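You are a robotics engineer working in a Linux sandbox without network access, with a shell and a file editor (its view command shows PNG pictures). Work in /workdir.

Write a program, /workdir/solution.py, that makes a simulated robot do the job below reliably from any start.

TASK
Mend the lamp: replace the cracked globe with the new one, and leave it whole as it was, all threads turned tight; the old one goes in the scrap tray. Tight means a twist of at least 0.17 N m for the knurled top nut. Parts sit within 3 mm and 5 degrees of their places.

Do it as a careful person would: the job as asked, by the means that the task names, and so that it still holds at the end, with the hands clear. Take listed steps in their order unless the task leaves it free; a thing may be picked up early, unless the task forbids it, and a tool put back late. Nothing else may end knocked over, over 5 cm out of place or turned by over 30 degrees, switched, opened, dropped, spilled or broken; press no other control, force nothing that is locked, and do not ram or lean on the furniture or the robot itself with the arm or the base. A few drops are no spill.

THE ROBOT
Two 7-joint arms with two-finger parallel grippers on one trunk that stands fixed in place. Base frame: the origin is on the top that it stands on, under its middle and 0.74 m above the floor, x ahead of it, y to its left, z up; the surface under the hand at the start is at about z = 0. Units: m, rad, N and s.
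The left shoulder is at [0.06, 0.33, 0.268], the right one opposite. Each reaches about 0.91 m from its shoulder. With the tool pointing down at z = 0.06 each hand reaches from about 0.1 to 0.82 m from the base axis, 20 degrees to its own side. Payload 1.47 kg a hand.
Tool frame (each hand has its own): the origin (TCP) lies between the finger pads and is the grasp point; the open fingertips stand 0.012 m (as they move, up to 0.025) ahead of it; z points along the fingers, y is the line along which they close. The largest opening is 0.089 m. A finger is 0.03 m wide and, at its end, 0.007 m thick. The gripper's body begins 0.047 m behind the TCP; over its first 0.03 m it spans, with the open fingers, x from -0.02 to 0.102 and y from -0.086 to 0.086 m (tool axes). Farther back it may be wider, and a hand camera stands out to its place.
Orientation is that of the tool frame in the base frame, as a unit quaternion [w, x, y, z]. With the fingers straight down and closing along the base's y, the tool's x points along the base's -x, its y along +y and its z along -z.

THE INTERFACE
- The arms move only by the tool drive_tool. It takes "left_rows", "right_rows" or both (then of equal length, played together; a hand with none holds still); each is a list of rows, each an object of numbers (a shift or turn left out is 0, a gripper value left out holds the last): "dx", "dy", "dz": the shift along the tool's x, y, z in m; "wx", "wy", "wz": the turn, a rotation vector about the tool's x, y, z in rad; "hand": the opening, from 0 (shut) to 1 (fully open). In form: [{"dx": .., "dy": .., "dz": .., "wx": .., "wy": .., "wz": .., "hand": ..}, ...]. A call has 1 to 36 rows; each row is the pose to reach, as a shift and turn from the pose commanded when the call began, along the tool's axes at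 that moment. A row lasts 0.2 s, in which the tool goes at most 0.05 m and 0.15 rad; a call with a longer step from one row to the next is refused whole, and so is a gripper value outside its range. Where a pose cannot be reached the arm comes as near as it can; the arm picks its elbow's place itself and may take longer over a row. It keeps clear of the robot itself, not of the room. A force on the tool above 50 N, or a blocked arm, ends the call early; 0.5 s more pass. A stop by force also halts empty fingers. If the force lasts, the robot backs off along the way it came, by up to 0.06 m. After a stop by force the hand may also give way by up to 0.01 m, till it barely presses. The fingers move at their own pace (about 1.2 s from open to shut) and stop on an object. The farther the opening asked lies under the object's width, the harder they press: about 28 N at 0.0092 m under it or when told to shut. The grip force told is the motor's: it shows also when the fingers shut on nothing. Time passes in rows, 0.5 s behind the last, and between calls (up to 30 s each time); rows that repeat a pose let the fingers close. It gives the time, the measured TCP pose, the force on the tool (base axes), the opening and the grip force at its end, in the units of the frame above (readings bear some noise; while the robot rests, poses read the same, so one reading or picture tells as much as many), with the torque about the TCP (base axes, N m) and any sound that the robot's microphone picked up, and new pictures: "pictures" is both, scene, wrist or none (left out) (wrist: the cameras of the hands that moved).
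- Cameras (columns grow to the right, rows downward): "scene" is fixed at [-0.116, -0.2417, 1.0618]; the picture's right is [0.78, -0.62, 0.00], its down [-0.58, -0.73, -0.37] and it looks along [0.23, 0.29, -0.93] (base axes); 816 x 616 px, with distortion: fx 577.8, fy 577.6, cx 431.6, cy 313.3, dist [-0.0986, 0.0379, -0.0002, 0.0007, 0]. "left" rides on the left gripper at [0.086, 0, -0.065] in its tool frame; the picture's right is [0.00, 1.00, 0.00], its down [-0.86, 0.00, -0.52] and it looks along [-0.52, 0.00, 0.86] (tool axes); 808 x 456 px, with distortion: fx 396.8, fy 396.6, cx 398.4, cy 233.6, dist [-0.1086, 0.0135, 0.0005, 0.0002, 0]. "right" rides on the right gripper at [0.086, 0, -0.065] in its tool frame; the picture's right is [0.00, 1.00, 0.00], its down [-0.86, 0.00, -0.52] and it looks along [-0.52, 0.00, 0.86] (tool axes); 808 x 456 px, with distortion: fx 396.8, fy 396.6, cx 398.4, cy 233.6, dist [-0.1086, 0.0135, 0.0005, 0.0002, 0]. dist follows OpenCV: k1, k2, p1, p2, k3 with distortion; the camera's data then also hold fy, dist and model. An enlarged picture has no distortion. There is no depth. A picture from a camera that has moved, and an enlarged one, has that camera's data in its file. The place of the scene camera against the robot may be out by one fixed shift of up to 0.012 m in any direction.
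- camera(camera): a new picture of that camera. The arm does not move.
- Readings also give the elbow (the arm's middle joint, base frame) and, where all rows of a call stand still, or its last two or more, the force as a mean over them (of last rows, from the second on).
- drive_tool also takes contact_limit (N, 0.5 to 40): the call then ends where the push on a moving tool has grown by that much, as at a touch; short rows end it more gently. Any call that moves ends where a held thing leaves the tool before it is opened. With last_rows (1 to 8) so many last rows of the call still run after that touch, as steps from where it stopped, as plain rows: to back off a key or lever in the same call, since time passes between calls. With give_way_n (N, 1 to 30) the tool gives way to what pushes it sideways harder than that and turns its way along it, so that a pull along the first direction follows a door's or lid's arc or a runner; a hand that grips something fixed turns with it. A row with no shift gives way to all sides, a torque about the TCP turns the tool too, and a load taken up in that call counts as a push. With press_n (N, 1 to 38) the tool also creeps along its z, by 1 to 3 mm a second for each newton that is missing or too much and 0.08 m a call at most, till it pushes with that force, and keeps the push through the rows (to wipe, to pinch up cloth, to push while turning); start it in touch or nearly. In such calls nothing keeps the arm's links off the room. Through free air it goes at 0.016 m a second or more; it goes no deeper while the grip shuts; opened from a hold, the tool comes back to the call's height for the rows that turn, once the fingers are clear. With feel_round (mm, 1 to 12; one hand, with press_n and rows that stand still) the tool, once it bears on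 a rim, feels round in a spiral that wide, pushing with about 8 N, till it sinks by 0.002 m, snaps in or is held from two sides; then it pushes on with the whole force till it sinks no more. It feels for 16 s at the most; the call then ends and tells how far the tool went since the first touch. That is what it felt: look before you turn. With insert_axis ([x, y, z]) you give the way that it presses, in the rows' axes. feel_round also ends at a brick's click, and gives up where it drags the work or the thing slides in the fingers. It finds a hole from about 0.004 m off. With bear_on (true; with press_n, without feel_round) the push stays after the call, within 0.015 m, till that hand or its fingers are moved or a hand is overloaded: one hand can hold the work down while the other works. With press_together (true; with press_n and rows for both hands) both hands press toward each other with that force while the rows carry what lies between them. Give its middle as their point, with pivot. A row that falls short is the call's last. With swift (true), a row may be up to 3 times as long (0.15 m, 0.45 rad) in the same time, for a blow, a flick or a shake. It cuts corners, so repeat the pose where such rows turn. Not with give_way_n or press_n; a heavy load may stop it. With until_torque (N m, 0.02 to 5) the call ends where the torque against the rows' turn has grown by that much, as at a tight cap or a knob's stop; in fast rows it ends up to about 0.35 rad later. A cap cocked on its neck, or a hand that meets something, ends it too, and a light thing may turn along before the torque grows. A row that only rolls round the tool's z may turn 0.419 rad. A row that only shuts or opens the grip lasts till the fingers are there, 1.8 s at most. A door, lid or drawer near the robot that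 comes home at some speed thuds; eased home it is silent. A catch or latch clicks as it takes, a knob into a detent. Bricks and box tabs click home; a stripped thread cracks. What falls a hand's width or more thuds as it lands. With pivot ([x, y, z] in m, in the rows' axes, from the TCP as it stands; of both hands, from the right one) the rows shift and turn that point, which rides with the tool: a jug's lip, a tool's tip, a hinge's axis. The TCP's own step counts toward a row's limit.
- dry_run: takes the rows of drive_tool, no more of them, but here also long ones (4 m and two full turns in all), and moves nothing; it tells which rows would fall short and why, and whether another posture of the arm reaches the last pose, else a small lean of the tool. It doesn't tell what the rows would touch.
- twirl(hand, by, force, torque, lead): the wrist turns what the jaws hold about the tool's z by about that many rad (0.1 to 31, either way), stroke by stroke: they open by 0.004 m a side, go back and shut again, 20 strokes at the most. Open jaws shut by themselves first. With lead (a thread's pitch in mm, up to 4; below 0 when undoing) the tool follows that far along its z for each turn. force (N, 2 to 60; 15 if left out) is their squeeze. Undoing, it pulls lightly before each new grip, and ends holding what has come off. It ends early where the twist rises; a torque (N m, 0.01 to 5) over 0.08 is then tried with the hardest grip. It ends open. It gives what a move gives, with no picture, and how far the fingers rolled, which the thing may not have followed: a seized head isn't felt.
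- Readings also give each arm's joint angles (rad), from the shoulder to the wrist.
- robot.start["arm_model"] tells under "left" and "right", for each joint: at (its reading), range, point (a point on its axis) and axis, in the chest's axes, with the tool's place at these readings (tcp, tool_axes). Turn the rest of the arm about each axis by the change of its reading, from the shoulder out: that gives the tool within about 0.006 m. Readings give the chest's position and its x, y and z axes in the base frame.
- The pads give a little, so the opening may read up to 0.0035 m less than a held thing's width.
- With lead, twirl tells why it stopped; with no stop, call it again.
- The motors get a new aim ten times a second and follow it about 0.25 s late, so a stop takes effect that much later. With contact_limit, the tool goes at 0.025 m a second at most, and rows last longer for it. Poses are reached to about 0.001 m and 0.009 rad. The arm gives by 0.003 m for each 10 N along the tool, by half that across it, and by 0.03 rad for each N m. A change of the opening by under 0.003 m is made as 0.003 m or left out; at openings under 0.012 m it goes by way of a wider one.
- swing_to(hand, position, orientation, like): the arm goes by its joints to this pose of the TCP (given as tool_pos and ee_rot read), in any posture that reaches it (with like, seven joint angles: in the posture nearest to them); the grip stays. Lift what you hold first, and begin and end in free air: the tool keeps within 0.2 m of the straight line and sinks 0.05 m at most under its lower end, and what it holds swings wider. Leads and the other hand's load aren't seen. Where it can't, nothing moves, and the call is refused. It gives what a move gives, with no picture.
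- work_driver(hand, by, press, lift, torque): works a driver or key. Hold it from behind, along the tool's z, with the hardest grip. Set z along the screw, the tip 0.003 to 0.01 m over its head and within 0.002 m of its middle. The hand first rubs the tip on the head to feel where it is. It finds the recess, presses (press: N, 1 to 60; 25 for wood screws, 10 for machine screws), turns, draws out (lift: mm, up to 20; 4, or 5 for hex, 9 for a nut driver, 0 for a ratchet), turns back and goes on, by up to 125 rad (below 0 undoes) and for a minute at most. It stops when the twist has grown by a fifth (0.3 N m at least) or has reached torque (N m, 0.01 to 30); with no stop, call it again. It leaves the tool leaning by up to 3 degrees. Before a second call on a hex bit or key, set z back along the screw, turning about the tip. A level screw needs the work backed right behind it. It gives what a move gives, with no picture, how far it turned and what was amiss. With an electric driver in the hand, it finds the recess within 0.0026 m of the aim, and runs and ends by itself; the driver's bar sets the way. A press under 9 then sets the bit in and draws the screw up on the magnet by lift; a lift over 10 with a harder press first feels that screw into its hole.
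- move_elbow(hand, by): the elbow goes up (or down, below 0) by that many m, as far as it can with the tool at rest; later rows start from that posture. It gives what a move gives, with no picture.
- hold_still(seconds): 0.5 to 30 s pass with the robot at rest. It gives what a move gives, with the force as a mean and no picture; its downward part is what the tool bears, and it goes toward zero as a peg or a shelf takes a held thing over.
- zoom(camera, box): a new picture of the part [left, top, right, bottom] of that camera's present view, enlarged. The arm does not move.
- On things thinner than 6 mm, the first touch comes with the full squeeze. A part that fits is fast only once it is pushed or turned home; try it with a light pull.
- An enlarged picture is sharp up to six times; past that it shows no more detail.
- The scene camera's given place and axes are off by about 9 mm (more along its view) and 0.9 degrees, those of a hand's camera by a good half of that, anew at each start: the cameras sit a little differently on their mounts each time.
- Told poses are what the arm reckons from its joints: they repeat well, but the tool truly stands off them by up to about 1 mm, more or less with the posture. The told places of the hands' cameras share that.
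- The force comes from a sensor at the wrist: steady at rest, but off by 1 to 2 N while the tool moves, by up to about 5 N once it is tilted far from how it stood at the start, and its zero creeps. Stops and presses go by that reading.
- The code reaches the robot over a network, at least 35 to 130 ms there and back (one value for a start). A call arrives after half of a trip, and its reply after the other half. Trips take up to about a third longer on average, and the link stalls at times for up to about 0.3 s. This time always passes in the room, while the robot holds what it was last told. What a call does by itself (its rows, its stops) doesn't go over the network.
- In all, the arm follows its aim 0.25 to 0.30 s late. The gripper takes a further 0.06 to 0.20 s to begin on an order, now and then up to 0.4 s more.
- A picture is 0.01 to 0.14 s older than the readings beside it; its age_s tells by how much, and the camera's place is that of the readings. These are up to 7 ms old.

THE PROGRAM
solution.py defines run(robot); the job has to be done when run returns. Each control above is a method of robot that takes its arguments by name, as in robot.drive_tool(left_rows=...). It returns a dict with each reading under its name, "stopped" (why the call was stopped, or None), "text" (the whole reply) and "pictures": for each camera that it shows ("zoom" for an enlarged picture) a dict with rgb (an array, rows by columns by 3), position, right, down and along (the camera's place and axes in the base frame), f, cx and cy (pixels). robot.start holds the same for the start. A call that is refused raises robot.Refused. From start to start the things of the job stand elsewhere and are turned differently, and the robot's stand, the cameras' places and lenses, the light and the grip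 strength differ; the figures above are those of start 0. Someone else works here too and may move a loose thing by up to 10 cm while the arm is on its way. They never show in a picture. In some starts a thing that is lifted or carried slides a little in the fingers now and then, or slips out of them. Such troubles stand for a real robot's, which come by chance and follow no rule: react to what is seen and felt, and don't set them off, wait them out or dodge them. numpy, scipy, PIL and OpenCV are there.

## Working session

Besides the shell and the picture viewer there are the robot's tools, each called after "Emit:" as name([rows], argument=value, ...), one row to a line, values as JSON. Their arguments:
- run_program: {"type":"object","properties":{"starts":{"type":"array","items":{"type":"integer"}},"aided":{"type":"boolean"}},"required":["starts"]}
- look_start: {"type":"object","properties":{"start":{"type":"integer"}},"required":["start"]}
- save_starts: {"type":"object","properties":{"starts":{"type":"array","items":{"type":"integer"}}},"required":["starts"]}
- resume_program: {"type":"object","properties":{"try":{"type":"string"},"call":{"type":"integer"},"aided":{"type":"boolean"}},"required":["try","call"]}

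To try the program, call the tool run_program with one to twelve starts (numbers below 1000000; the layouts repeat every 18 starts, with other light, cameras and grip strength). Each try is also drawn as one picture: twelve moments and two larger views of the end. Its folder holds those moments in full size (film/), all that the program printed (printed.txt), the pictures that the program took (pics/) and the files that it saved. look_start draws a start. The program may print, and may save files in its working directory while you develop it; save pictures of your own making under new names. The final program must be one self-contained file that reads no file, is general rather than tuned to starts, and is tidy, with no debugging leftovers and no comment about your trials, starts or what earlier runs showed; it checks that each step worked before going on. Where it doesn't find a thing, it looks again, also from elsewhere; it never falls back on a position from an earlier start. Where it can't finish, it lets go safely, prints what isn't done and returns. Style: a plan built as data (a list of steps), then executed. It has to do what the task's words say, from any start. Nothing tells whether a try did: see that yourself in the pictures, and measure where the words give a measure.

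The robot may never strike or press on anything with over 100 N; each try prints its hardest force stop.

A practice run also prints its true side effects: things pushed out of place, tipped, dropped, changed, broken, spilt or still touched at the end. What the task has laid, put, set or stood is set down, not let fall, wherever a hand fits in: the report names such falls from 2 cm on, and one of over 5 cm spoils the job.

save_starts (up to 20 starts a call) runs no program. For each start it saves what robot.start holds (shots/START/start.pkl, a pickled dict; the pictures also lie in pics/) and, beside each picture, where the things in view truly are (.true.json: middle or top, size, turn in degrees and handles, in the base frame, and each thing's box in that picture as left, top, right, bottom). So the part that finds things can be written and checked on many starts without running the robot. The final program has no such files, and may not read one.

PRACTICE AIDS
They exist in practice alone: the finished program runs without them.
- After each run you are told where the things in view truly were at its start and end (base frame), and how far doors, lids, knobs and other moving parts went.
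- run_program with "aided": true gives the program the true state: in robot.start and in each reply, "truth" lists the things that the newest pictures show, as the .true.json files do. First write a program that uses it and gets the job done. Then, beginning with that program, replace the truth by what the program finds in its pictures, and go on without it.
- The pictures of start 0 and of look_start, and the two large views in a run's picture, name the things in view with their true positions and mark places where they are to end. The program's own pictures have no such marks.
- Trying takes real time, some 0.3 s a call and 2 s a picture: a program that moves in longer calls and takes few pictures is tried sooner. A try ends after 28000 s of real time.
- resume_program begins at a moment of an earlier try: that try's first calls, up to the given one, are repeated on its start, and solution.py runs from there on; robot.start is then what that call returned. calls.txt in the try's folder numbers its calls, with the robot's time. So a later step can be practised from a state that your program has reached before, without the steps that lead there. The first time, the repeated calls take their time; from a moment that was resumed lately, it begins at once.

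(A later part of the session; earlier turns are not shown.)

```bash
cd /workdir; cat src/i_job.py src/b_shapes.py
```

```text
# ---------------------------------------------------------------- the job

Station = namedtuple('Station', 'arm cost postures roll')
TRAVEL_HEIGHT = 0.34
FIRST_FIT = (30, 20, 12, 8, 5, 2.5, 2, 1.5, 1.5)
ON_BENCH = np.array([0.01, 0.01, 0, 0, 0, 0])


class Moved(Trouble):
    """A thing is not where it was thought to be, so the step is planned anew."""


class Workshop:
    """Knows where things are, looks at them, and brings a hand over them."""

    def __init__(self, robot):
        self.robot, self.readings = robot, dict(robot.start)
        self.arms = [Arm(robot, self.readings, side) for side in ('left', 'right')]
        self.first_places = [place for arm in self.arms for place in (arm.chain.base, arm.pose[0])]
        self.first_bulk = np.vstack([arm.bulk()[0][:, :3] for arm in self.arms])
        self.stack, self.things, self.mounts = ['cracked globe', 'shade', 'cowl', 'top nut'], {}, {}
        self.views = [(camera, self.look(camera, picture=picture)) for camera, picture in robot.start['pictures'].items()]
        self.room = None

    def other(self, arm):
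        return self.arms[arm is self.arms[0]]

    def restack(self, stack):
        self.stack, self.things['lamp'] = stack, lamp_with(stack, self.things['lamp'].foot)

    # ---- looking

    def look(self, camera, focus=None, picture=None):
        view = View(picture or self.robot.camera(camera=camera)['pictures'][camera], self.mounts.get(camera))
        within = np.inf if focus is None else view.depth(focus.middle)
        view.cover_balls(MAST[:, :3], MAST[:, 3], within)
        for arm in self.arms:
            bulk, link = arm.bulk()
            if arm.side == camera:
                view.cover_fingers(*arm.pose, arm.width, 0.002 if camera in self.mounts else 0.012)
                bulk = bulk[link < 5]
            view.cover_balls(bulk[:, :3], bulk[:, 3] + 0.004, within)
        return view

    def map_room(self):
        self.room = Room([view for _, view in self.views], self.things.values(), self.first_places, self.first_bulk)

    def matches(self, name, views, centre, reach):
        """Places where the views show that thing, best first, leaving out those that another thing takes up."""
        centre = centre * [1, 1, 0]
        if name == 'tray':
            bodies = [Tray(centre, yaw) for yaw in np.linspace(0, np.pi, 4 if reach > 0.3 else 10, endpoint=False)]
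        else:
            bodies = [lamp_with(self.stack, centre) if name == 'lamp' else part_at(name, centre)]
        taken = [self.things[other] for other in ('lamp', 'tray') if other in self.things and other != name]
        return [body for score, body in search(views, bodies, reach) if score > 0.2
                and all(np.linalg.norm((body.foot - other.foot)[:2]) > 0.065 for other in taken)]

    def hunt(self, name, views):
        """Searches the whole bench for a thing: in the views given, then from one lookout after another."""
        lookouts = itertools.product((0.0, -0.8, 0.8), self.arms)
        while True:
            found = self.matches(name, views, np.array([0.3, 0, 0]), 0.75)
            if found:
                self.things[name] = found[0]
                return
            bearing, arm = next(lookouts, (None, None))
            if arm is None:
                raise Trouble(f'the {name} is nowhere to be seen')
            if self.room is None:
                self.map_room()
            place = arm.chain.base + 0.42 * np.array([np.cos(bearing), np.sin(bearing), 0])
            station = self.station(arm, place, 0.44, [0.45], None, [0.0])
            if station.cost < 60:
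                self.travel(station)
                views = [self.look(arm.side), self.look('scene')]

    def sight(self, arm, name, view=None):
        """Finds a thing under the hand exactly, and says so if it has moved far."""
        thought = self.things[name]
        view = view or self.look(arm.side, thought)
        seen = self.make_out(arm, name, view)
        if seen is None:
            self.rise(arm)
            self.hunt(name, [self.look(camera) for camera in ('scene', 'left', 'right')])
            raise Moved(f'the {name} was not under the hand')
        self.things[name] = seen
        if arm.side not in self.mounts and name != 'tray' and np.linalg.norm(seen.foot - thought.foot) < 0.06:
            self.calibrate(arm, name, view)
            raise Moved(f'the {arm.side} camera is set')
        if np.linalg.norm(self.things[name].foot - thought.foot) > 0.025:
            raise Moved(f'the {name} stands elsewhere')
        return view

    def make_out(self, arm, name, view):
        thought, hiding = self.things[name], [arm.holding] if arm.load else []
        if name == 'tray' or arm.side not in self.mounts:
            for body in hiding:
                view.cover_body(body)
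            return next(iter(self.matches(name, [view], thought.foot, 0.15)), None)
        body, _, found = fit([view], thought, ON_BENCH, hiding, FIRST_FIT[2:])
        if found > 0.5:
            return body
        fits = [fit([view], match, ON_BENCH, hiding, FIRST_FIT[1:])
                for match in self.matches(name, [view], thought.foot, 0.15)[:3]]
        body, _, found = max(fits + [(body, None, found)], key=lambda result: result[2])
        return body if found > 0.3 else None

    def calibrate(self, arm, name, first_view):
        """Finds how the hand's camera is mounted, from looks at one thing with the hand rolled to and fro."""
        thing, views, top = self.things[name], [first_view], arm.aim[0]
        planner, low, facings = self.planner(arm, alone=False), thing.foot[2] + thing.height + 0.05, [0.0]
        rolls = np.arange(-7, 8) * 0.35
        for place in (np.r_[thing.foot[:2], max(low, top[2] - 0.17)], top):
            costs = [planner.glide(arm.posture[None], place, roll, name)[0][0] for roll in rolls]
            novelty = np.arccos(np.cos(np.subtract.outer(facings[-1] + rolls, facings))).min(1)
            roll = rolls[np.argmin(costs - 8 * novelty)]
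            facings.append(facings[-1] + roll)
            arm.drive(place, arm.aim[1] @ turned(roll * UP))
            views.append(self.look(arm.side, thing))
        thing, mount, found = fit(views, thing, 2 * ON_BENCH, (), FIRST_FIT, np.zeros(6))
        if found < 0.3:
            raise Trouble(f'the {name} does not show clearly')
        self.things[name], self.mounts[arm.side] = thing, mount
        self.views += [(arm.side, view) for view in views]
        for camera, view in self.views:
            view.remount(self.mounts.get(camera))
        self.map_room()

    # ---- getting there

    def planner(self, arm, alone=True, extra=None):
        """A planner for the arm; alone, it reckons that the other arm will make way."""
        (bulk, link), base = self.other(arm).bulk(), self.other(arm).chain.base
        fixed = np.vstack([bulk[link < 2], balls(base + 0.3 * UP, base + 0.42 * UP, 0.06)]) if alone else bulk
        return Planner(arm.chain, arm.extra_balls() if extra is None else extra, self.room, self.things,
                       np.vstack([MAST, fixed]), bulk[link >= 2], arm.shunned)

    def station(self, arm, place, low, highs, target, rolls=(0.0,), extra=None, coming_from=None):
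        """The best way for an arm to work over a place; the first of the heights and rolls are the ones liked best."""
        planner, best = self.planner(arm, extra=extra), Station(arm, np.inf, None, 0.0)
        posture = arm.posture if coming_from is None else coming_from
        for roll, high in itertools.product(rolls, highs):
            makeshift = 12 * abs(roll - rolls[0]) + 60 * (highs[0] - high)
            if makeshift < best.cost - 8:
                costs, postures = planner.stations(place, low, high, target, roll)
                costs += makeshift + duration(posture, postures[:, 0])
                if costs.min() < best.cost:
                    best = Station(arm, costs.min(), postures[costs.argmin()], roll)
        return best

    def travel(self, station):
        """Brings the arm to the top of a station, the other arm making way if it has to."""
        arm, goal = station.arm, station.postures[0]
        if station.cost >= BLOCKED:
            raise Trouble('the place is out of reach')
        cost, route = self.planner(arm).route(arm.posture, goal)
        try:
            if cost >= BLOCKED:
                raise Trouble('no clear way was found')
            needed = np.vstack([np.linspace(a, b, 8) for a, b in zip(route, route[1:])] + [station.postures])
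            centres, radii, _ = arm.chain.bulk(needed, arm.extra_balls())
            self.make_way(self.other(arm), centres.reshape(-1, 3), np.tile(radii, len(needed)))
            for posture in route[1:]:
                arm.swing(posture)
        except Slipped:
            raise
        except Trouble:
            arm.shunned.append(goal)
            raise

    def make_way(self, arm, needed, needed_radii):
        def gap(postures):
            centres, radii, link = arm.chain.bulk(postures, arm.extra_balls())
            far = link >= 2
            return np.array([ball_gap(row[far], radii[far], needed, needed_radii) for row in centres])

        present = gap(arm.posture[None])[0]
        if present > ELBOW_ROOM:
            return
        planner, chain = self.planner(arm, alone=False), arm.chain
        bearing, reach, height = np.array(list(itertools.product(np.arange(-2.6, 2.7, 0.2), (0.28, 0.42), (0.4, 0.55)))).T
        postures = np.tile([0, -0.3, 0, 2, 0, 1.3, np.clip(arm.posture[6], -2.3, 2.3)], (len(bearing), 1))
        postures[:, 0] = chain.sense * bearing
        places = chain.base + np.c_[reach * np.cos(bearing), reach * np.sin(bearing), height]
        postures = chain.solve(postures, places, DOWNWARD, rounds=10, any_roll=True)[0]
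        gaps = gap(postures)
        costs = planner.crowding(postures) + 2 * strain(gaps, 0.25) + BLOCKED * (gaps < 0.01) + duration(arm.posture, postures)
        for k in np.argsort(costs)[:5]:
            if 0.01 < present > gaps[k] - 0.01:
                return
            cost, route = planner.route(arm.posture, postures[k])
            if max(cost, costs[k]) < BLOCKED:
                for posture in route[1:]:
                    arm.swing(posture)
                return
        raise Trouble(f'the {arm.side} arm cannot make way')

    def rise(self, arm):
        """Takes the hand straight up toward the height for travel, as far as it goes with ease."""
        place, planner = arm.aim[0], self.planner(arm, alone=False)
        heights = np.arange(TRAVEL_HEIGHT, place[2] - 0.005, -0.01)
        if len(heights) > 1:
            places = place + np.outer(heights - place[2], UP)
            postures = planner.glide(np.tile(arm.posture, (len(heights), 1)), places)[1][:, -1]
            heights = arm.chain.pose(postures)[0][:, 2]
            arm.rise_to(heights[np.argmin(planner.crowding(postures) + planner.awkwardness(postures) - 200 * heights)])

# ---------------------------------------------------------------- shapes

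WOOD, GREEN, BRASS, SLATE, GLASS, AMBER, BLUE, STEEL = range(8)


class Solid:
    """A body of revolution. Its outline is (radius, height) in mm, anticlockwise; creases are corners that show."""

    def __init__(self, colour, outline, creases=()):
        self.colour = colour
        self.r, self.z = np.array(outline, float).T / 1000
        self.radius, self.height, self.bore = self.r.max(), self.z.max(), self.r.min()
        self.crease = np.isin(np.arange(len(outline)), creases)
        self.dr, self.dz = np.roll(self.r, -1) - self.r, np.roll(self.z, -1) - self.z
        section = np.zeros((int(self.height * 4000) + 5, int(self.radius * 4000) + 5), np.uint8)
        cv2.fillPoly(section, [np.round(np.c_[self.r, self.z] * 4000 + [0, 2]).astype(np.int32)], 1)
        self.section = cv2.erode(section, np.ones((5, 5), np.uint8)).astype(bool)

    def holds(self, points):
        row = np.clip(points[..., 2] * 4000 + 2.5, 0, self.section.shape[0] - 1).astype(int)
        column = np.minimum(np.hypot(points[..., 0], points[..., 1]) * 4000 + 0.5, self.section.shape[1] - 1)
        return self.section[row, column.astype(int)]

    def edges(self, eye):
        """Points and tangents of the lines that an eye sees on it, all in its own frame."""
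        reach, bearing = np.hypot(eye[0], eye[1]), np.arctan2(eye[1], eye[0])
        points, tangents = [], []
        for i in np.flatnonzero(self.r > 0.001):
            angle = np.linspace(0, 2 * np.pi, int(24 + 1200 * self.r[i]), endpoint=False)
            before, after = (self.dz[k] * (reach * np.cos(angle - bearing) - self.r[i])
                             > self.dr[k] * (eye[2] - self.z[i]) for k in (i - 1, i))
            angle = angle[(before | after) if self.crease[i] else (before != after)]
            points.append(np.c_[self.r[i] * np.cos(angle), self.r[i] * np.sin(angle), self.z[i] + 0 * angle])
            tangents.append(np.c_[-np.sin(angle), np.cos(angle), 0 * angle])
        for i in np.flatnonzero((self.dz > 0.001) & (self.r > 0.001)):
            graze = (self.r[i] + self.dr[i] / self.dz[i] * (eye[2] - self.z[i])) / max(reach, 1e-6)
            count = int(1 + np.hypot(self.dr[i], self.dz[i]) / 0.004)
            for angle in bearing + np.array([1, -1]) * np.arccos(graze) if abs(graze) < 1 else ():
                flat = np.array([np.cos(angle), np.sin(angle), 0])
                side = self.dr[i] * flat + self.dz[i] * UP
                points.append(self.r[i] * flat + self.z[i] * UP + np.outer((np.arange(count) + 0.5) / count, side))
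                tangents.append(np.tile(unit(side), (count, 1)))
        return np.vstack(points), np.vstack(tangents)


class Body:
    """Solids that move as one, each as (solid, height of its foot), with the place of the foot and the axis."""

    def __init__(self, solids, foot, axis=UP):
        self.solids, self.foot, self.axis = solids, np.array(foot, float), np.array(axis, float)
        self.radius = max(solid.radius for solid, _ in solids)
        self.height = max(solid.height + lift for solid, lift in solids)
        self.colour = solids[0][0].colour
        self.hollow = min(solid.bore for solid, _ in solids) > 0.01

    @property
    def middle(self):
        return self.foot + self.axis * self.height / 2

    def moved(self, shift, turn=(0, 0, 0)):
        axis = turned(turn) @ self.axis if np.any(turn) else self.axis
        return Body(self.solids, self.middle + shift - axis * self.height / 2, axis)

    def hides(self, points, eye):
        """Which of the points it hides from the eye."""
        axes = frame_of(self.axis)
        start, way = (points - self.foot) @ axes, unit(eye - points) @ axes
        steps = np.cumsum(np.linspace(0.0005, 0.004, 120))
        path = start[:, None] + way[:, None] * steps[:, None]
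        return np.any([solid.holds(path - lift * UP).any(1) for solid, lift in self.solids], 0)

    def edges(self, eye):
        """Points, tangents, outward directions and colours of its lines."""
        axes = frame_of(self.axis)
        found = []
        for solid, lift in self.solids:
            points, tangents = solid.edges((eye - self.foot) @ axes - lift * UP)
            outward = points - UP * solid.height / 2
            found.append(((points + lift * UP) @ axes.T + self.foot, tangents @ axes.T, outward @ axes.T,
                          np.full(len(points), solid.colour)))
        return [np.concatenate(column) for column in zip(*found)]

    def rings(self, radii, heights):
        ring = CIRCLE @ frame_of(self.axis)[:, :2].T
        return self.foot + np.multiply.outer(radii, ring) + np.multiply.outer(heights, self.axis)[:, None]

    def drums(self):
        """Upright cylinders that hold it, as (x, y, radius, bottom, top)."""
        if self.axis[2] < 0.95:
            return [(*self.middle[:2], np.hypot(self.radius, self.height / 2), 0, self.middle[2] + self.radius)]
        return [(*self.foot[:2], solid.radius, self.foot[2] + lift, self.foot[2] + lift + solid.height)
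                for solid, lift in self.solids]

    def mouths(self):
        return self.rings([self.solids[0][0].bore] * 2, [0, self.height])

    def patches(self):
        """Convex sets of points that draw it from the foot up, each with its colour."""
        for solid, lift in self.solids:
            rings = self.rings(solid.r, solid.z + lift)
            for i in np.flatnonzero(solid.dz > 0):
                yield solid.colour, rings[i:i + 2].reshape(-1, 3)


class Tray(Body):
    """The scrap tray, as a block turned by a yaw."""
    axis, radius, height, hollow, colour = UP, 0.107, 0.04, False, BLUE

    def __init__(self, foot, yaw):
        self.foot, self.yaw = np.array(foot, float), yaw

    def moved(self, shift, turn=(0, 0, 0)):
        return Tray(self.foot + shift, self.yaw + turn[2])

    def drums(self):
        return [(*self.foot[:2], self.radius, 0, self.height)]

    def patches(self):
        corners = np.array(list(itertools.product((-0.084, 0.084), (-0.064, 0.064), (0, self.height))))
        yield BLUE, self.foot + corners @ turned(self.yaw * UP).T


TANK = Solid(GREEN, [(0, 0), (60, 0), (60, 32), (56.5, 45), (44, 55), (20, 63), (0, 63)])
GALLERY = Solid(BRASS, [(0, 0), (20, 0), (20, 26.5), (35, 26.5), (35, 39), (32, 39), (32, 31), (0, 31)], (4, 5))
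ROD = Solid(STEEL, [(0, 0), (3, 0), (3, 127), (1.6, 130.5), (0, 130.5)])
GLOBE = [(26, 0), (29, 0), (29, 80), (26, 80)]
NEW_GLOBE, OLD_GLOBE = Solid(GLASS, GLOBE, (2, 3)), Solid(AMBER, GLOBE, (2, 3))
SHADE = Solid(GREEN, [(3.8, 0), (59, 0), (59, 1.2), (22, 27), (22, 43), (3.8, 43)], (4, 5))
COWL = Solid(SLATE, [(3.8, 0), (27, 0), (27, 8.9), (10, 14), (3.8, 14)], (2, 4))
NUT = Solid(BRASS, [(0, 0), (12.2, 0), (12.3, 11.7), (7.3, 19), (0, 19)], (2,))


# Heights of a part's foot on the lamp (seat), where it first meets the lamp on its way down (entry), how far over
# its seat it may seem to stand and yet be home (leeway), and the height of the TCP over its foot (grip);
# the width that the jaws read on it, and the opening to go round it with.
Part = namedtuple('Part', 'solid seat entry leeway grip width opening')
PARTS = {
    'cracked globe': Part(OLD_GLOBE, 0.094, 0.103, 0.003, 0.088, 0.057, 0.089),
    'new globe': Part(NEW_GLOBE, 0.094, 0.103, 0.003, 0.088, 0.057, 0.089),
    'shade': Part(SHADE, 0.157, 0.185, 0.006, 0.0527, 0.0435, 0.068),
    'cowl': Part(COWL, 0.200, 0.2245, 0.006, 0.024, 0.0528, 0.074),
    'top nut': Part(NUT, 0.214, 0.2245, 0.0017, 0.0268, 0.024, 0.045),
}
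ROD_TIP, THREAD_START, THREAD_PITCH, TRAY_FLOOR = 0.2245, 0.2202, 0.001, 0.004


def lamp_with(names, foot):
    return Body([(TANK, 0), (GALLERY, 0.063), (ROD, 0.094)] + [PARTS[name][:2] for name in names], foot)


def part_at(name, foot, axis=UP):
    return Body([(PARTS[name].solid, 0)], foot, axis)
```

```bash
cd /workdir; cat dev/log.sh; awk '/==== step 9/,/==== step 10/' runs/024_start45/log.txt | cut -c1-260 | tail -22; echo; grep -n "put_on_lamp" -A22 runs/035_start45/log.txt | cut -c1-260 | tail -32; cat dev/resume.txt; cat dev/exp9.py
```

```text
#!/bin/sh
sed 's/ q\[[^]]*\]//; s/stopped in row \([0-9]*\) ([a-z]* hand): the /row\1 /; s/on the tool changed by as much as was asked[^<]*//; s/ grew by the amount[^<]*//; s/ r\[[-0-9 ]\{5,9\}\]//' /workdir/runs/$1*/log.txt | cut -c1-${2:-200}
  #147 camera {'camera': 'left'}
    fit nut v[32] foot[350.2 420.0 0.0] d[0.4 -1.2 0.0] tilt[-0 0] found 0.91
  #148 t434 l rows7 wz0.00 {'contact': 5} p[350.2 420.4 26.8] e[-0.0 0.4 0.0] r[2 -0 1] w44.8/0 F[-0.3 -0.3 -0.4] T-0.01 q[-0.10 -0.08 -0.22 2.84 -0.05 0.37 2.40]
  #149 t435 l rows1 wz0.00  p[350.0 420.4 26.9] e[-0.2 0.4 0.1] r[2 -0 1] w23.2/27 F[-0.5 -0.3 -0.5] T-0.02 q[-0.10 -0.08 -0.22 2.84 -0.05 0.37 2.40]
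  #150 t438 l rows8 wz0.00  p[349.2 419.7 339.7] e[-1.0 -0.3 -0.3] r[2 -0 1] w23.2/28 F[-0.5 -0.1 -1.2] T-0.02 q[-0.10 -0.61 -0.14 2.25 -0.08 1.49 2.46] <nut [350 420 322] y85 t0>
 travel left cost 0.6 roll 3.2
  #151 t439 l swing  p[419.7 297.3 340.3] e[0.5 -1.0 0.3] r[0 0 0] w23.2/28 F[-0.1 -0.2 -0.9] T-0.02 q[0.08 -0.40 0.01 2.11 0.00 1.43 2.51] <nut [420 297 323] y71 t0>
 put_on_lamp left cost 0.6 roll 3.2
  #152 t440 l rows2 wz0.00  p[428.0 290.3 271.0] e[-0.2 -0.1 -0.3] r[0 0 0] w23.2/28 F[-0.7 0.0 -1.0] T-0.01 q[0.07 -0.36 0.03 2.28 0.01 1.23 2.52] <nut [429 290 254] y71 t0>
  #153 camera {'camera': 'left'}
    fit nut v[33] foot[428.0 289.7 244.2] d[-0.0 -0.5 -0.0] tilt[-0 -0] found 0.41
    fit nut v[33] foot[430.0 288.0 241.4] d[-2.5 -0.4 2.8] tilt[-10 9] found 0.87
    fit lamp v[33] foot[419.6 298.5 -0.0] d[0.3 0.3 -0.0] tilt[-0 0] found 0.86
  #154 t442 l rows1 wz0.00  p[417.3 300.9 273.8] e[-0.3 0.2 -0.3] r[0 0 0] w23.2/28 F[-0.3 -0.2 -1.3] T-0.01 q[0.07 -0.40 0.01 2.30 0.01 1.24 2.50] <nut [418 300 256] y71 t0>
  #155 t443 l rows3 wz0.00 {'contact': 5} p[417.9 300.6 259.0] e[0.3 -0.1 -0.1] r[0 0 0] w23.2/28 F[-0.5 -0.5 -0.9] T-0.02 q[0.07 -0.39 0.02 2.34 0.01 1.20 2.50] <nut [419 300 242] y71 t0>
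  #156 t445 l rows10 wz0.00 {'contact': 3.5} p[418.3 300.5 248.2] e[0.7 -0.2 8.4] r[-0 -6 0] w23.2/28 F[1.4 -0.5 -1.3] T0.00 q[0.06 -0.39 0.02 2.37 0.01 1.16 2.50] STOP stopped in row 8 (left hand): the force on the tool changed by as much as was asked; the co
  #157 t448 l rows13 wz3.20 {'press_n': 4, 'until_t': 0.08} p[418.9 300.2 246.8] e[1.3 -0.5 -1.4] r[-4 -5 1] w23.2/28 F[1.9 -1.8 3.6] T0.00 q[0.53 -0.42 -0.40 2.37 -0.17 1.17 -0.54] <nut [419 301 229] y-112 t0>
  #158 t450 l rows12 wz0.00 {'contact': np.float64(8.8)} p[417.8 301.2 246.7] e[0.2 0.5 -12.1] r[-2 -6 -3] w23.2/28 F[1.3 -0.7 -2.7] T-0.02 q[0.53 -0.43 -0.39 2.37 -0.17 1.17 -0.55] STOP stopped in row 8 (left hand): the force on the tool changed by as much as
  #159 t451 l rows1 wz0.00  p[418.2 301.2 246.6] e[0.6 0.5 -0.2] r[-3 -3 0] w23.2/27 F[2.0 -0.6 -1.4] T-0.03 q[0.53 -0.42 -0.39 2.37 -0.17 1.17 -0.55]
  #160 t452 l rows1 wz0.00  p[418.2 301.2 246.6] e[0.6 0.5 -0.2] r[-3 -3 0] w44.4/0 F[-0.1 -0.2 -0.3] T-0.02 q[0.53 -0.42 -0.39 2.37 -0.17 1.17 -0.55] <nut [419 301 229] y-112 t0>
  #161 t454 l rows3 wz0.00  p[417.3 300.8 340.1] e[-0.3 0.1 0.1] r[-2 -6 0] w44.4/0 F[-0.1 -0.2 -1.1] T-0.02 q[0.53 -0.44 -0.35 2.12 -0.15 1.44 -0.55]
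==== step 10 run the top nut down at call 161

14: put_on_lamp left cost 2.8 roll 3.2
15-  #136 t413 l rows2 wz0.00  p[407.9 293.7 271.3] e[-0.3 0.1 0.0] r[3 -3 -6] w24.8/28 F[-0.2 0.1 -1.6] T-0.01 q[0.09 -0.43 0.01 2.33 0.00 1.24 0.52] <nut [408 294 254] y-150 t0>
16-  #137 camera {'camera': 'left'}
17-    fit nut v[30] foot[408.4 293.6 244.9] d[-0.2 0.3 -0.4] tilt[-4 -3] found 0.37
18-    fit nut v[30] foot[406.8 293.0 243.7] d[-1.7 0.2 0.8] tilt[19 7] found 0.76
19-    fit lamp v[30] foot[419.9 298.3 -0.0] d[0.1 -0.5 -0.0] tilt[0 0] found 0.79
20-  #138 t414 l rows1 wz0.00  p[419.7 298.9 270.9] e[0.2 0.5 0.0] r[2 0 4] w24.8/28 F[-0.4 -0.1 -1.1] T0.00 q[0.09 -0.39 0.00 2.30 -0.00 1.23 0.51] <nut [420 299 254] y-149 t0>
21-  #139 t415 l rows3 wz0.00 {'contact': 5} p[420.5 298.6 255.0] e[1.0 0.2 -0.9] r[2 0 4] w24.8/28 F[-0.4 -0.1 -1.1] T-0.02 q[0.09 -0.38 0.00 2.34 -0.00 1.19 0.51] <nut [421 299 238] y-149 t0>
22-  #140 t417 l rows10 wz0.00 {'contact': 3.5} p[419.7 298.9 247.8] e[0.2 0.5 11.2] r[2 0 4] w24.8/28 F[-1.1 0.9 -0.7] T-0.01 q[0.09 -0.38 0.00 2.36 -0.00 1.16 0.51] STOP stopped in row 6 (left hand): the force on the tool changed by as much as was asked; the
23-  #141 t420 l rows13 wz3.20 {'press_n': 4, 'until_t': 0.08} p[421.1 298.4 246.3] e[1.6 -0.0 -1.5] r[1 -8 -3] w24.8/28 F[2.0 1.6 2.7] T0.01 q[0.59 -0.42 -0.45 2.36 -0.20 1.17 -2.52] <new [422 298 134] y-18 t0> <shade [421 297 179] y88 t0> <nut [421 298 229] 
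24-  #142 t423 l rows12 wz0.00 {'contact': np.float64(8.35)} p[419.2 298.9 246.3] e[-0.3 0.5 -12.0] r[4 1 2] w24.8/27 F[0.2 1.5 -2.4] T-0.03 q[0.59 -0.43 -0.44 2.36 -0.20 1.18 -2.52] STOP stopped in row 8 (left hand): the force on the tool changed by as much a
25-  #143 t423 l rows1 wz0.00  p[420.0 298.7 246.5] e[0.5 0.3 0.2] r[6 3 0] w24.8/27 F[-1.4 1.9 0.0] T-0.03 q[0.59 -0.42 -0.44 2.36 -0.20 1.18 -2.52]
26-  #144 t425 l rows1 wz0.00  p[420.0 298.2 246.7] e[0.5 -0.2 0.4] r[6 3 0] w44.8/0 F[-0.3 -0.5 -0.3] T-0.02 q[0.59 -0.42 -0.44 2.36 -0.20 1.18 -2.52]
27-  #145 t426 l rows3 wz0.00  p[420.3 298.0 340.5] e[0.8 -0.4 0.5] r[4 1 -2] w44.8/0 F[-0.5 -0.1 -0.5] T-0.03 q[0.60 -0.44 -0.40 2.10 -0.17 1.45 -2.52]
28- travel left cost 3.4 roll 3.2
29-  #146 t430 l swing  p[420.2 298.5 340.0] e[0.3 0.2 0.0] r[-2 -0 -1] w44.8/0 F[-0.3 -0.3 0.0] T-0.02 q[0.48 -0.42 -0.32 2.11 -0.13 1.44 0.47]
30-  #147 camera {'camera': 'left'}
31-    fit lamp v[31] foot[419.2 298.5 -0.0] d[-0.7 0.2 -0.0] tilt[-0 -0] found 0.69
32-  #148 t432 l rows2 wz0.00  p[419.3 299.0 279.6] e[0.1 0.5 -0.1] r[-2 2 -1] w44.8/0 F[-0.3 -0.3 -0.8] T-0.02 q[0.51 -0.43 -0.36 2.28 -0.15 1.27 0.48]
33-  #149 camera {'camera': 'left'}
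34-    fit lamp v[32] foot[419.0 298.6 -0.0] d[-0.2 0.1 -0.0] tilt[-0 -0] found 0.70
35-  #150 t434 l rows7 wz0.00 {'contact': 5} p[419.2 299.1 246.8] e[0.2 0.5 -0.7] r[-2 2 -1] w44.8/0 F[-0.3 -0.1 -0.1] T-0.01 q[0.50 -0.41 -0.36 2.36 -0.15 1.17 0.48]
36- X begin cum0 nz229 220 t0 T0.00 Fz0.0 w44.8 z246.8 cowl-39 sh179 tank90
/workdir/runs/024_start45/state_8_call127.pkl
def flats(x):
    arm = x.arm; widths = []
    for k in range(3):
        arm.set_jaws(0.0); widths.append(arm.width); arm.set_jaws(0.034)
        if k < 2: arm.roll(np.pi / 12, 0)
    phase = np.angle(-np.dot(widths, np.exp(2j * np.pi * np.arange(3) / 3))) % (2 * np.pi) / 8
    arm.roll(phase - np.pi / 6, 0); print(' X flats', np.round(np.array(widths) * 1e3, 1), round(phase, 2))
def exp(job):
    arm = job.reach_nut(1); x = _X(job, arm); x.cum = 44
    flats(x)
    x.shut(11); x.steps(-0.06, 6, 11); x.steps(0.06, 24, 11, lambda T: T > 0.3); x.steps(-0.06, 12, 11); x.steps(0.06, 24, 11, lambda T: T > 0.28)
    x.steps(0, 2, 0); print(' X light'); x.steps(0, 1, 5); x.steps(-0.06, 12, 5); x.steps(0, 2, 0);  x.steps(0.06, 12, 0, lambda T: T > 0.13); x.steps(0, 2, 11); x.steps(0.06, 24, 11, lambda T: T > 0.28)
    x.steps(0, 2, 0); arm.set_jaws(0.0245); arm.aim = arm.pose; print(' X on cowl'); x.steps(0, 5, 11); x.shut(); x.steps(-0.06, 10, 11); x.steps(0.06, 24, 11, lambda T: T > 0.3)
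PLAN[11:] = [('exp', exp)]
```

```bash
cd /workdir; for r in 030 032 033 034 035; do echo "== $r"; grep "^ X" runs/${r}_start45/log.txt | awk '{k=$0; sub(/.*nz/,"nz",k); split(k,a," "); key=a[1]" "a[2]; if (key!=last) {print prev; print $0; print "--"}; last=key; prev=$0}' | cut -c1-110 | tail -32; done
```

```text
== 030
 X fast cum2062 nz229 220 t0 T0.03 Fz2.4 w23.2 z244.8 cowl120
--
 X fast cum2062 nz229 220 t0 T0.03 Fz2.4 w23.2 z244.8 cowl120
 X fast cum1882 nz229 219 t0 T0.03 Fz3.0 w23.2 z247.3 cowl120
--
 X fast cum1882 nz229 219 t0 T0.03 Fz3.0 w23.2 z247.3 cowl120
 X fast cum1702 nz228 219 t0 T0.04 Fz-0.1 w23.2 z246.5 cowl120
--
 X fast cum1702 nz228 219 t0 T0.04 Fz-0.1 w23.2 z246.5 cowl120
 X fast cum1522 nz228 218 t0 T0.03 Fz3.2 w23.2 z246.6 cowl120
--
 X fast cum1522 nz228 218 t0 T0.03 Fz3.2 w23.2 z246.6 cowl120
 X fast cum1342 nz227 218 t0 T0.05 Fz0.7 w23.2 z245.3 cowl119
--
 X fast cum1342 nz227 218 t0 T0.05 Fz0.7 w23.2 z245.3 cowl119
 X fast cum1163 nz227 217 t0 T0.04 Fz2.4 w23.2 z245.2 cowl119
--
 X fast cum1163 nz227 217 t0 T0.04 Fz2.4 w23.2 z245.2 cowl119
 X fast cum984 nz226 217 t0 T0.04 Fz-0.2 w23.2 z243.8 cowl118
--
 X fast cum810 nz226 217 t1 T0.03 Fz0.5 w23.2 z244.3 cowl112
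 X fast cum634 nz225 216 t0 T0.05 Fz2.5 w23.2 z244.3 cowl108
--
 X fast cum634 nz225 216 t0 T0.05 Fz2.5 w23.2 z244.3 cowl108
 X fast cum454 nz225 215 t0 T0.03 Fz0.3 w23.2 z243.0 cowl108
--
 X fast cum454 nz225 215 t0 T0.03 Fz0.3 w23.2 z243.0 cowl108
 X fast cum274 nz224 215 t0 T0.03 Fz0.6 w23.2 z243.2 cowl108
--
 X  cum241 nz224 215 t0 T0.03 Fz-0.5 w23.2 z242.5 cowl108
 X  cum229 nz224 214 t0 T0.02 Fz2.3 w23.2 z242.5 cowl108
--
== 032
 X fast cum1522 nz228 218 t0 T-0.01 Fz-0.5 w24.8 z246.0 cowl-69
--
 X fast cum1522 nz228 218 t0 T-0.01 Fz-0.5 w24.8 z246.0 cowl-69
 X fast cum1342 nz227 218 t0 T0.03 Fz1.2 w24.8 z245.9 cowl-69
--
 X fast cum1342 nz227 218 t0 T0.03 Fz1.2 w24.8 z245.9 cowl-69
 X fast cum1162 nz227 217 t0 T-0.01 Fz-0.4 w24.4 z245.1 cowl-69
--
 X fast cum1162 nz227 217 t0 T-0.01 Fz-0.4 w24.4 z245.1 cowl-69
 X fast cum984 nz226 217 t0 T-0.03 Fz-0.2 w24.4 z244.4 cowl-69
--
 X fast cum984 nz226 217 t0 T-0.03 Fz-0.2 w24.4 z244.4 cowl-69
 X fast cum804 nz226 216 t0 T0.02 Fz0.0 w24.4 z244.4 cowl-69
--
 X fast cum804 nz226 216 t0 T0.02 Fz0.0 w24.4 z244.4 cowl-69
 X fast cum625 nz225 216 t0 T0.02 Fz1.0 w24.4 z243.1 cowl-69
--
 X fast cum625 nz225 216 t0 T0.02 Fz1.0 w24.4 z243.1 cowl-69
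 X fast cum445 nz225 215 t0 T0.02 Fz0.9 w24.4 z243.1 cowl-70
--
 X fast cum445 nz225 215 t0 T0.02 Fz0.9 w24.4 z243.1 cowl-70
 X fast cum267 nz224 215 t0 T0.00 Fz-0.2 w24.4 z242.0 cowl-70
--
 X  cum233 nz224 215 t0 T0.00 Fz-0.1 w24.4 z242.2 cowl-70
 X  cum222 nz224 214 t0 T0.03 Fz-0.6 w24.4 z242.2 cowl-70
--
 X  cum50 nz224 214 t0 T0.01 Fz-0.2 w23.2 z241.8 cowl-70
 X  cum39 nz223 214 t0 T0.03 Fz0.0 w23.2 z241.7 cowl-70
--
 X  cum50 nz223 214 t0 T-0.05 Fz13.2 w23.2 z240.7 cowl-70
 X  cum55 nz224 214 t0 T-0.05 Fz9.7 w23.2 z240.8 cowl-70
--
== 033

 X begin cum0 nz224 214 t0 T0.00 Fz0.0 w44.4 z241.6 cowl-88 sh179 tank71
--
 X begin cum0 nz224 214 t0 T0.00 Fz0.0 w44.4 z241.6 cowl-88 sh179 tank71
 X flats [24.8 24.  24. ] 0.39
--
 X flats [24.8 24.  24. ] 0.39
 X  cum47 nz224 214 t0 T-0.05 Fz12.2 w23.2 z241.4 cowl-88 sh179 tank71
--
 X  cum47 nz224 214 t0 T0.05 Fz12.3 w23.2 z241.3 cowl-88 sh179 tank71
 X  cum44 nz223 214 t0 T0.05 Fz10.2 w23.2 z241.3 cowl-88 sh179 tank71
--
 X  cum3 nz223 214 t0 T0.01 Fz1.0 w23.2 z240.3 cowl-88 sh179 tank71
 X light
--
 X light
 X  cum3 nz223 214 t0 T-0.01 Fz3.4 w23.2 z240.3 cowl-88 sh178 tank71
--
 X  cum1 nz223 214 t0 T0.17 Fz1.9 w23.2 z239.8 cowl-104 sh178 tank56
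 X on cowl
--
 X on cowl
 X  cum2 nz223 214 t0 T0.01 Fz7.0 w23.6 z238.8 cowl-104 sh178 tank55
--
== 034
 X  cum2026 nz229 219 t0 T0.00 Fz0.0 w24.4 z247.2 cowl-39 sh179 tank91
--
 X  cum1898 nz229 219 t0 T-0.02 Fz-0.5 w23.2 z247.1 cowl-39 sh179 tank82
 X fast cum1718 nz228 219 t0 T-0.02 Fz0.5 w23.2 z246.7 cowl-39 sh179 tank82
--
 X fast cum1718 nz228 219 t0 T-0.02 Fz0.5 w23.2 z246.7 cowl-39 sh179 tank82
 X fast cum1539 nz228 218 t0 T-0.03 Fz0.0 w23.2 z245.6 cowl-39 sh179 tank81
--
 X fast cum1539 nz228 218 t0 T-0.03 Fz0.0 w23.2 z245.6 cowl-39 sh179 tank81
 X fast cum1359 nz227 218 t0 T-0.04 Fz0.2 w23.2 z244.7 cowl-39 sh179 tank81
--
 X fast cum1359 nz227 218 t0 T-0.04 Fz0.2 w23.2 z244.7 cowl-39 sh179 tank81
 X fast cum1180 nz227 217 t0 T-0.01 Fz-0.4 w23.2 z245.7 cowl-39 sh179 tank80
--
 X fast cum1180 nz227 217 t0 T-0.01 Fz-0.4 w23.2 z245.7 cowl-39 sh179 tank80
 X fast cum1000 nz226 217 t0 T-0.01 Fz-0.3 w23.2 z244.7 cowl-39 sh179 tank80
--
 X fast cum1000 nz226 217 t0 T-0.01 Fz-0.3 w23.2 z244.7 cowl-39 sh179 tank80
 X fast cum820 nz226 216 t0 T-0.04 Fz-0.3 w23.2 z243.3 cowl-39 sh179 tank80
--
 X fast cum820 nz226 216 t0 T-0.04 Fz-0.3 w23.2 z243.3 cowl-39 sh179 tank80
 X fast cum640 nz225 216 t0 T0.00 Fz0.2 w23.2 z243.2 cowl-39 sh179 tank80
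--
 X fast cum640 nz225 216 t0 T0.00 Fz0.2 w23.2 z243.2 cowl-39 sh179 tank80
 X fast cum460 nz225 215 t0 T0.00 Fz0.5 w23.2 z242.7 cowl-39 sh179 tank80
--
 X fast cum460 nz225 215 t0 T0.00 Fz0.5 w23.2 z242.7 cowl-39 sh179 tank80
 X fast cum280 nz224 215 t0 T-0.03 Fz-0.4 w23.2 z242.4 cowl-39 sh179 tank80
--
 X  cum246 nz224 215 t0 T0.01 Fz0.0 w23.2 z242.4 cowl-39 sh179 tank80
 X  cum235 nz224 214 t0 T-0.02 Fz0.0 w23.2 z242.3 cowl-39 sh179 tank80
--
== 035
 X  cum2027 nz229 219 t0 T0.01 Fz-0.1 w24.4 z246.9 cowl-39 sh179 tank90
--
 X  cum1889 nz229 219 t0 T0.00 Fz-0.3 w23.2 z246.4 cowl-39 sh179 tank90
 X fast cum1709 nz228 219 t0 T0.01 Fz-0.2 w23.2 z246.3 cowl-39 sh179 tank90
--
 X fast cum1709 nz228 219 t0 T0.01 Fz-0.2 w23.2 z246.3 cowl-39 sh179 tank90
 X fast cum1529 nz228 218 t0 T-0.03 Fz-0.3 w23.2 z245.7 cowl-39 sh179 tank90
--
 X fast cum1529 nz228 218 t0 T-0.03 Fz-0.3 w23.2 z245.7 cowl-39 sh179 tank90
 X fast cum1349 nz227 218 t0 T-0.01 Fz0.0 w23.2 z245.5 cowl-39 sh179 tank90
--
 X fast cum1349 nz227 218 t0 T-0.01 Fz0.0 w23.2 z245.5 cowl-39 sh179 tank90
 X fast cum1169 nz227 217 t0 T-0.02 Fz-0.3 w23.2 z245.3 cowl-39 sh179 tank90
--
 X fast cum1169 nz227 217 t0 T-0.02 Fz-0.3 w23.2 z245.3 cowl-39 sh179 tank90
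 X fast cum990 nz226 217 t0 T-0.03 Fz-0.3 w23.2 z244.8 cowl-39 sh179 tank89
--
 X fast cum990 nz226 217 t0 T-0.03 Fz-0.3 w23.2 z244.8 cowl-39 sh179 tank89
 X fast cum810 nz226 216 t0 T-0.01 Fz-0.4 w23.2 z244.0 cowl-39 sh179 tank89
--
 X fast cum810 nz226 216 t0 T-0.01 Fz-0.4 w23.2 z244.0 cowl-39 sh179 tank89
 X fast cum630 nz225 216 t0 T0.00 Fz3.4 w23.2 z244.8 cowl-39 sh179 tank89
--
 X fast cum630 nz225 216 t0 T0.00 Fz3.4 w23.2 z244.8 cowl-39 sh179 tank89
 X fast cum450 nz225 215 t0 T-0.01 Fz-0.4 w23.2 z242.5 cowl-39 sh179 tank89
--
 X fast cum450 nz225 215 t0 T-0.01 Fz-0.4 w23.2 z242.5 cowl-39 sh179 tank89
 X fast cum270 nz224 215 t0 T0.01 Fz0.1 w23.2 z242.1 cowl-39 sh179 tank89
--
 X  cum237 nz224 215 t0 T-0.01 Fz1.5 w23.2 z242.6 cowl-39 sh179 tank89
 X  cum225 nz224 214 t0 T-0.01 Fz0.0 w23.2 z242.5 cowl-39 sh179 tank89
--
```

```bash
cd /workdir; grep "^ X" runs/033_start45/log.txt | cut -c4-100 | awk '{printf "%s %s %s %s %s %s %s %s %s|\n",$1,$2,$5,$6,$7,$8,$9,$10,$11}' | column -c 200; ls runs/033_start45 | head -30
```

```text
calls.txt
film
film.png
log.txt
pics
printed.txt
solution.py
view_036.pkl
view_037.pklbash: column: command not found
```

```bash
cd /workdir; grep "^ X" runs/032_start45/log.txt | tail -75 | cut -c4-100 | awk '{printf "%s %s %s %s %s %s %s %s %s|\n",$1,$2,$5,$6,$7,$8,$9,$10,$11}' | column -c 200; echo; grep "^ X" runs/030_start45/log.txt | tail -50 | cut -c4-100 | awk '{printf "%s %s %s %s %s %s %s %s %s|\n",$1,$2,$5,$6,$7,$8,$9,$10,$11}' | column -c 200
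```

```text
bash: column: command not found
bash: column: command not found
```

```bash
cd /workdir; grep "^ X" runs/033_start45/log.txt | cut -c4-100 | awk '{printf "%s %s %s %s %s %s %s| ",$1,$4 ~ /^t/ ? $5 : $4,$6,$7,$8,$9,$11; if (NR%3==0) print ""}' | sed 's/cum//g; s/cowl/c/g; s/tank/k/g'; echo; echo; grep "^ X" runs/030_start45/log.txt | tail -36 | cut -c4-100 | awk '{printf "%s %s %s %s %s %s| ",$1,$5,$6,$7,$8,$9; if (NR%3==0) print ""}' | sed 's/cum//g; s/cowl/c/g'; cat runs/033_start45/printed.txt | tail
```

```text
begin 214 T0.00 Fz0.0 w44.4 z241.6 sh179| flats 24. 0.39    | 47 T-0.05 Fz12.2 w23.2 z241.4 c-88 k71| 
51 T-0.05 Fz10.5 w23.2 z241.4 c-88 k71| 54 T-0.05 Fz10.5 w23.2 z241.4 c-88 k71| 57 T-0.03 Fz12.4 w23.2 z241.4 c-88 k71| 
61 T-0.03 Fz10.4 w23.2 z241.4 c-88 k71| 64 T-0.01 Fz10.2 w23.2 z241.4 c-88 k71| 61 T0.03 Fz12.6 w23.2 z241.4 c-88 k71| 
58 T0.04 Fz10.4 w23.2 z241.4 c-88 k71| 54 T0.04 Fz10.2 w23.2 z241.4 c-88 k71| 51 T0.05 Fz10.4 w23.2 z241.4 c-88 k71| 
47 T0.05 Fz12.3 w23.2 z241.3 c-88 k71| 44 T0.05 Fz10.2 w23.2 z241.3 c-88 k71| 41 T0.10 Fz12.2 w23.2 z241.3 c-88 k71| 
37 T0.10 Fz10.2 w23.2 z241.3 c-88 k71| 34 T0.08 Fz10.1 w23.2 z241.3 c-88 k71| 30 T0.11 Fz11.5 w23.2 z241.3 c-88 k71| 
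27 T0.15 Fz10.1 w23.2 z241.3 c-88 k71| 23 T0.13 Fz12.6 w23.2 z241.2 c-88 k71| 20 T0.18 Fz10.4 w23.2 z241.2 c-88 k71| 
17 T0.17 Fz9.9 w23.2 z241.2 c-88 k71| 13 T0.19 Fz12.4 w23.2 z241.2 c-88 k71| 10 T0.26 Fz10.2 w23.2 z241.2 c-88 k71| 
7 T0.28 Fz10.6 w23.2 z241.2 c-88 k71| 4 T0.30 Fz11.5 w23.2 z241.1 c-88 k71| 4 T-0.31 Fz10.5 w23.2 z240.8 c-88 k71| 
7 T-0.27 Fz10.9 w23.2 z240.7 c-88 k71| 11 T-0.17 Fz10.9 w23.2 z240.7 c-88 k71| 14 T-0.17 Fz10.7 w23.2 z240.7 c-88 k71| 
17 T-0.14 Fz9.5 w23.2 z240.7 c-88 k72| 20 T-0.12 Fz12.5 w23.2 z240.7 c-88 k72| 24 T-0.12 Fz10.4 w23.2 z240.7 c-88 k72| 
27 T-0.13 Fz11.3 w23.2 z240.7 c-88 k72| 31 T-0.10 Fz12.1 w23.2 z240.7 c-88 k72| 34 T-0.09 Fz10.4 w23.2 z240.7 c-88 k72| 
38 T-0.07 Fz10.1 w23.2 z240.7 c-88 k72| 41 T-0.07 Fz12.3 w23.2 z240.7 c-88 k72| 38 T0.08 Fz9.6 w23.2 z240.7 c-88 k72| 
35 T0.09 Fz12.1 w23.2 z240.7 c-88 k72| 31 T0.10 Fz9.9 w23.2 z240.6 c-88 k72| 28 T0.13 Fz12.7 w23.2 z240.6 c-88 k72| 
25 T0.13 Fz9.2 w23.2 z240.5 c-88 k72| 22 T0.12 Fz12.7 w23.2 z240.5 c-88 k72| 18 T0.15 Fz10.7 w23.2 z240.5 c-88 k72| 
16 T0.17 Fz10.5 w23.2 z240.5 c-88 k71| 12 T0.22 Fz11.1 w23.2 z240.5 c-88 k71| 10 T0.23 Fz10.4 w23.2 z240.4 c-88 k71| 
7 T0.20 Fz10.5 w23.2 z240.3 c-88 k71| 4 T0.31 Fz12.2 w23.2 z240.3 c-88 k71| 3 T0.12 Fz1.8 w23.2 z240.3 c-88 k71| 
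3 T0.01 Fz1.0 w23.2 z240.3 c-88 k71| light      | 3 T-0.01 Fz3.4 w23.2 z240.3 c-88 k71| 
3 T-0.17 Fz5.6 w23.2 z240.4 c-86 k73| 3 T-0.12 Fz4.4 w23.2 z240.4 c-84 k76| 4 T-0.08 Fz4.9 w23.2 z240.1 c-81 k78| 
6 T-0.24 Fz5.2 w23.2 z240.3 c-79 k80| 7 T-0.16 Fz4.3 w23.2 z240.3 c-78 k82| 9 T-0.15 Fz6.8 w23.2 z240.4 c-76 k83| 
13 T-0.16 Fz5.5 w23.2 z240.4 c-76 k83| 15 T-0.11 Fz3.1 w23.2 z240.1 c-75 k84| 18 T-0.15 Fz5.2 w23.2 z240.1 c-75 k85| 
21 T-0.12 Fz5.0 w23.2 z240.1 c-75 k85| 25 T-0.12 Fz5.2 w23.2 z240.1 c-75 k85| 28 T-0.10 Fz4.1 w23.2 z240.1 c-75 k85| 
28 T-0.04 Fz0.8 w23.2 z240.1 c-75 k85| 28 T-0.03 Fz0.2 w23.2 z240.1 c-75 k85| 27 T0.12 Fz0.2 w23.2 z240.2 c-76 k83| 
24 T0.07 Fz-0.3 w23.2 z240.1 c-76 k83| 22 T0.10 Fz0.1 w23.2 z240.1 c-79 k81| 22 T0.06 Fz-0.2 w23.2 z240.1 c-81 k78| 
22 T0.10 Fz-0.2 w23.2 z240.1 c-84 k75| 20 T0.10 Fz0.0 w23.2 z240.1 c-86 k73| 20 T0.06 Fz-0.2 w23.2 z240.1 c-89 k70| 
20 T0.12 Fz0.1 w23.2 z240.1 c-92 k67| 18 T0.06 Fz0.2 w23.2 z240.1 c-94 k65| 17 T0.05 Fz0.1 w23.2 z240.2 c-98 k62| 
18 T0.13 Fz-0.2 w23.2 z240.2 c-100 k59| 17 T0.02 Fz0.4 w23.2 z240.3 c-103 k56| 17 T-0.02 Fz6.0 w23.2 z240.2 c-103 k56| 
17 T-0.01 Fz8.7 w23.2 z240.2 c-103 k56| 14 T0.21 Fz9.9 w23.2 z240.2 c-103 k56| 11 T0.24 Fz11.9 w23.2 z240.1 c-103 k56| 
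8 T0.22 Fz9.6 w23.2 z240.1 c-103 k56| 5 T0.18 Fz11.7 w23.2 z240.0 c-103 k56| 2 T0.31 Fz12.0 w23.2 z240.0 c-103 k56| 
2 T0.22 Fz2.7 w23.2 z239.8 c-103 k56| 1 T0.17 Fz1.9 w23.2 z239.8 c-104 k56| on      | 
2 T0.01 Fz7.0 w23.6 z238.8 c-104 k55| 2 T0.04 Fz10.1 w23.2 z238.8 c-104 k55| 2 T0.03 Fz11.5 w23.2 z238.7 c-104 k55| 
2 T0.03 Fz11.7 w23.2 z238.7 c-104 k55| 2 T0.05 Fz8.9 w23.2 z238.7 c-104 k55| 5 T-0.19 Fz13.6 w23.2 z238.7 c-104 k55| 
7 T-0.21 Fz10.4 w23.2 z238.7 c-103 k56| 10 T-0.30 Fz11.6 w23.2 z238.7 c-103 k56| 13 T-0.22 Fz8.9 w23.2 z238.9 c-102 k57| 
16 T-0.25 Fz11.7 w23.2 z238.9 c-102 k57| 19 T-0.20 Fz11.8 w23.2 z238.9 c-102 k57| 23 T-0.11 Fz10.7 w23.2 z238.9 c-102 k57| 
26 T-0.12 Fz12.4 w23.2 z238.9 c-102 k57| 30 T-0.11 Fz8.7 w23.2 z238.9 c-102 k57| 33 T-0.09 Fz10.7 w23.2 z238.9 c-102 k57| 
31 T0.13 Fz11.4 w23.2 z238.9 c-102 k57| 27 T0.16 Fz10.5 w23.2 z238.9 c-102 k57| 24 T0.13 Fz11.4 w23.2 z238.9 c-102 k57| 
20 T0.15 Fz10.5 w23.2 z238.9 c-102 k57| 17 T0.15 Fz11.3 w23.2 z238.9 c-102 k57| 14 T0.15 Fz10.5 w23.2 z238.9 c-102 k57| 
10 T0.20 Fz11.7 w23.2 z238.9 c-102 k57| 6 T0.21 Fz10.7 w23.2 z238.8 c-102 k57| 3 T0.23 Fz11.6 w23.2 z238.9 c-102 k57| 
0 T0.18 Fz11.1 w23.2 z238.9 c-102 k57| -4 T0.20 Fz11.8 w23.2 z238.8 c-102 k57| -7 T0.20 Fz11.1 w23.2 z238.8 c-103 k57| 
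-10 T0.23 Fz11.9 w23.2 z238.8 c-103 k57| -13 T0.22 Fz9.6 w23.2 z238.8 c-103 k56| -16 T0.33 Fz11.7 w23.2 z238.8 c-103 k56| 


241 T0.03 Fz-0.5 w23.2 z242.5 c108| 229 T0.02 Fz2.3 w23.2 z242.5 c108| 218 T0.00 Fz-0.3 w23.2 z242.5 c108| 
207 T0.01 Fz-0.4 w23.2 z242.4 c108| 195 T0.02 Fz-0.4 w23.2 z242.4 c108| 184 T0.03 Fz-0.2 w23.2 z242.4 c108| 
173 T0.02 Fz-0.5 w23.2 z242.4 c108| 162 T0.01 Fz-0.5 w23.2 z242.3 c108| 151 T0.01 Fz-0.5 w23.2 z242.3 c108| 
139 T0.04 Fz-0.5 w23.2 z242.3 c108| 128 T0.04 Fz2.3 w23.2 z242.2 c108| 117 T0.00 Fz-2.8 w23.2 z242.2 c108| 
106 T0.01 Fz-0.4 w23.2 z242.2 c108| 94 T0.02 Fz-0.3 w23.2 z242.1 c108| 83 T0.11 Fz0.2 w23.2 z242.1 c108| 
83 T0.07 Fz8.2 w23.2 z242.1 c108| 83 T0.08 Fz8.9 w23.2 z242.1 c108| 83 T0.07 Fz10.9 w23.2 z242.1 c108| 
79 T0.18 Fz11.0 w23.2 z242.0 c108| 75 T0.24 Fz10.6 w23.2 z242.0 c108| 70 T0.25 Fz10.7 w23.2 z241.9 c108| 
66 T0.36 Fz9.5 w23.2 z241.9 c108| 68 T-0.25 Fz12.0 w23.2 z241.7 c108| 72 T-0.24 Fz9.4 w23.2 z241.4 c108| 
77 T-0.19 Fz11.3 w23.2 z241.4 c108| 81 T-0.15 Fz11.4 w23.2 z241.4 c108| 86 T-0.11 Fz12.6 w23.2 z241.3 c108| 
91 T-0.04 Fz9.8 w23.2 z241.3 c108| 96 T-0.02 Fz12.3 w23.2 z241.3 c108| 100 T-0.03 Fz9.6 w23.2 z241.3 c108| 
105 T-0.02 Fz12.4 w23.2 z241.3 c108| 110 T-0.01 Fz10.9 w23.2 z241.3 c108| 114 T-0.02 Fz9.0 w23.2 z241.3 c108| 
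119 T-0.02 Fz11.6 w23.2 z241.2 c108| 124 T-0.02 Fz12.7 w23.2 z241.2 c108| 128 T0.00 Fz9.9 w23.2 z241.2 c108| 
The lamp is mended.
real 293 cpu 1 sim 729.6 pics 38 MB 188
```

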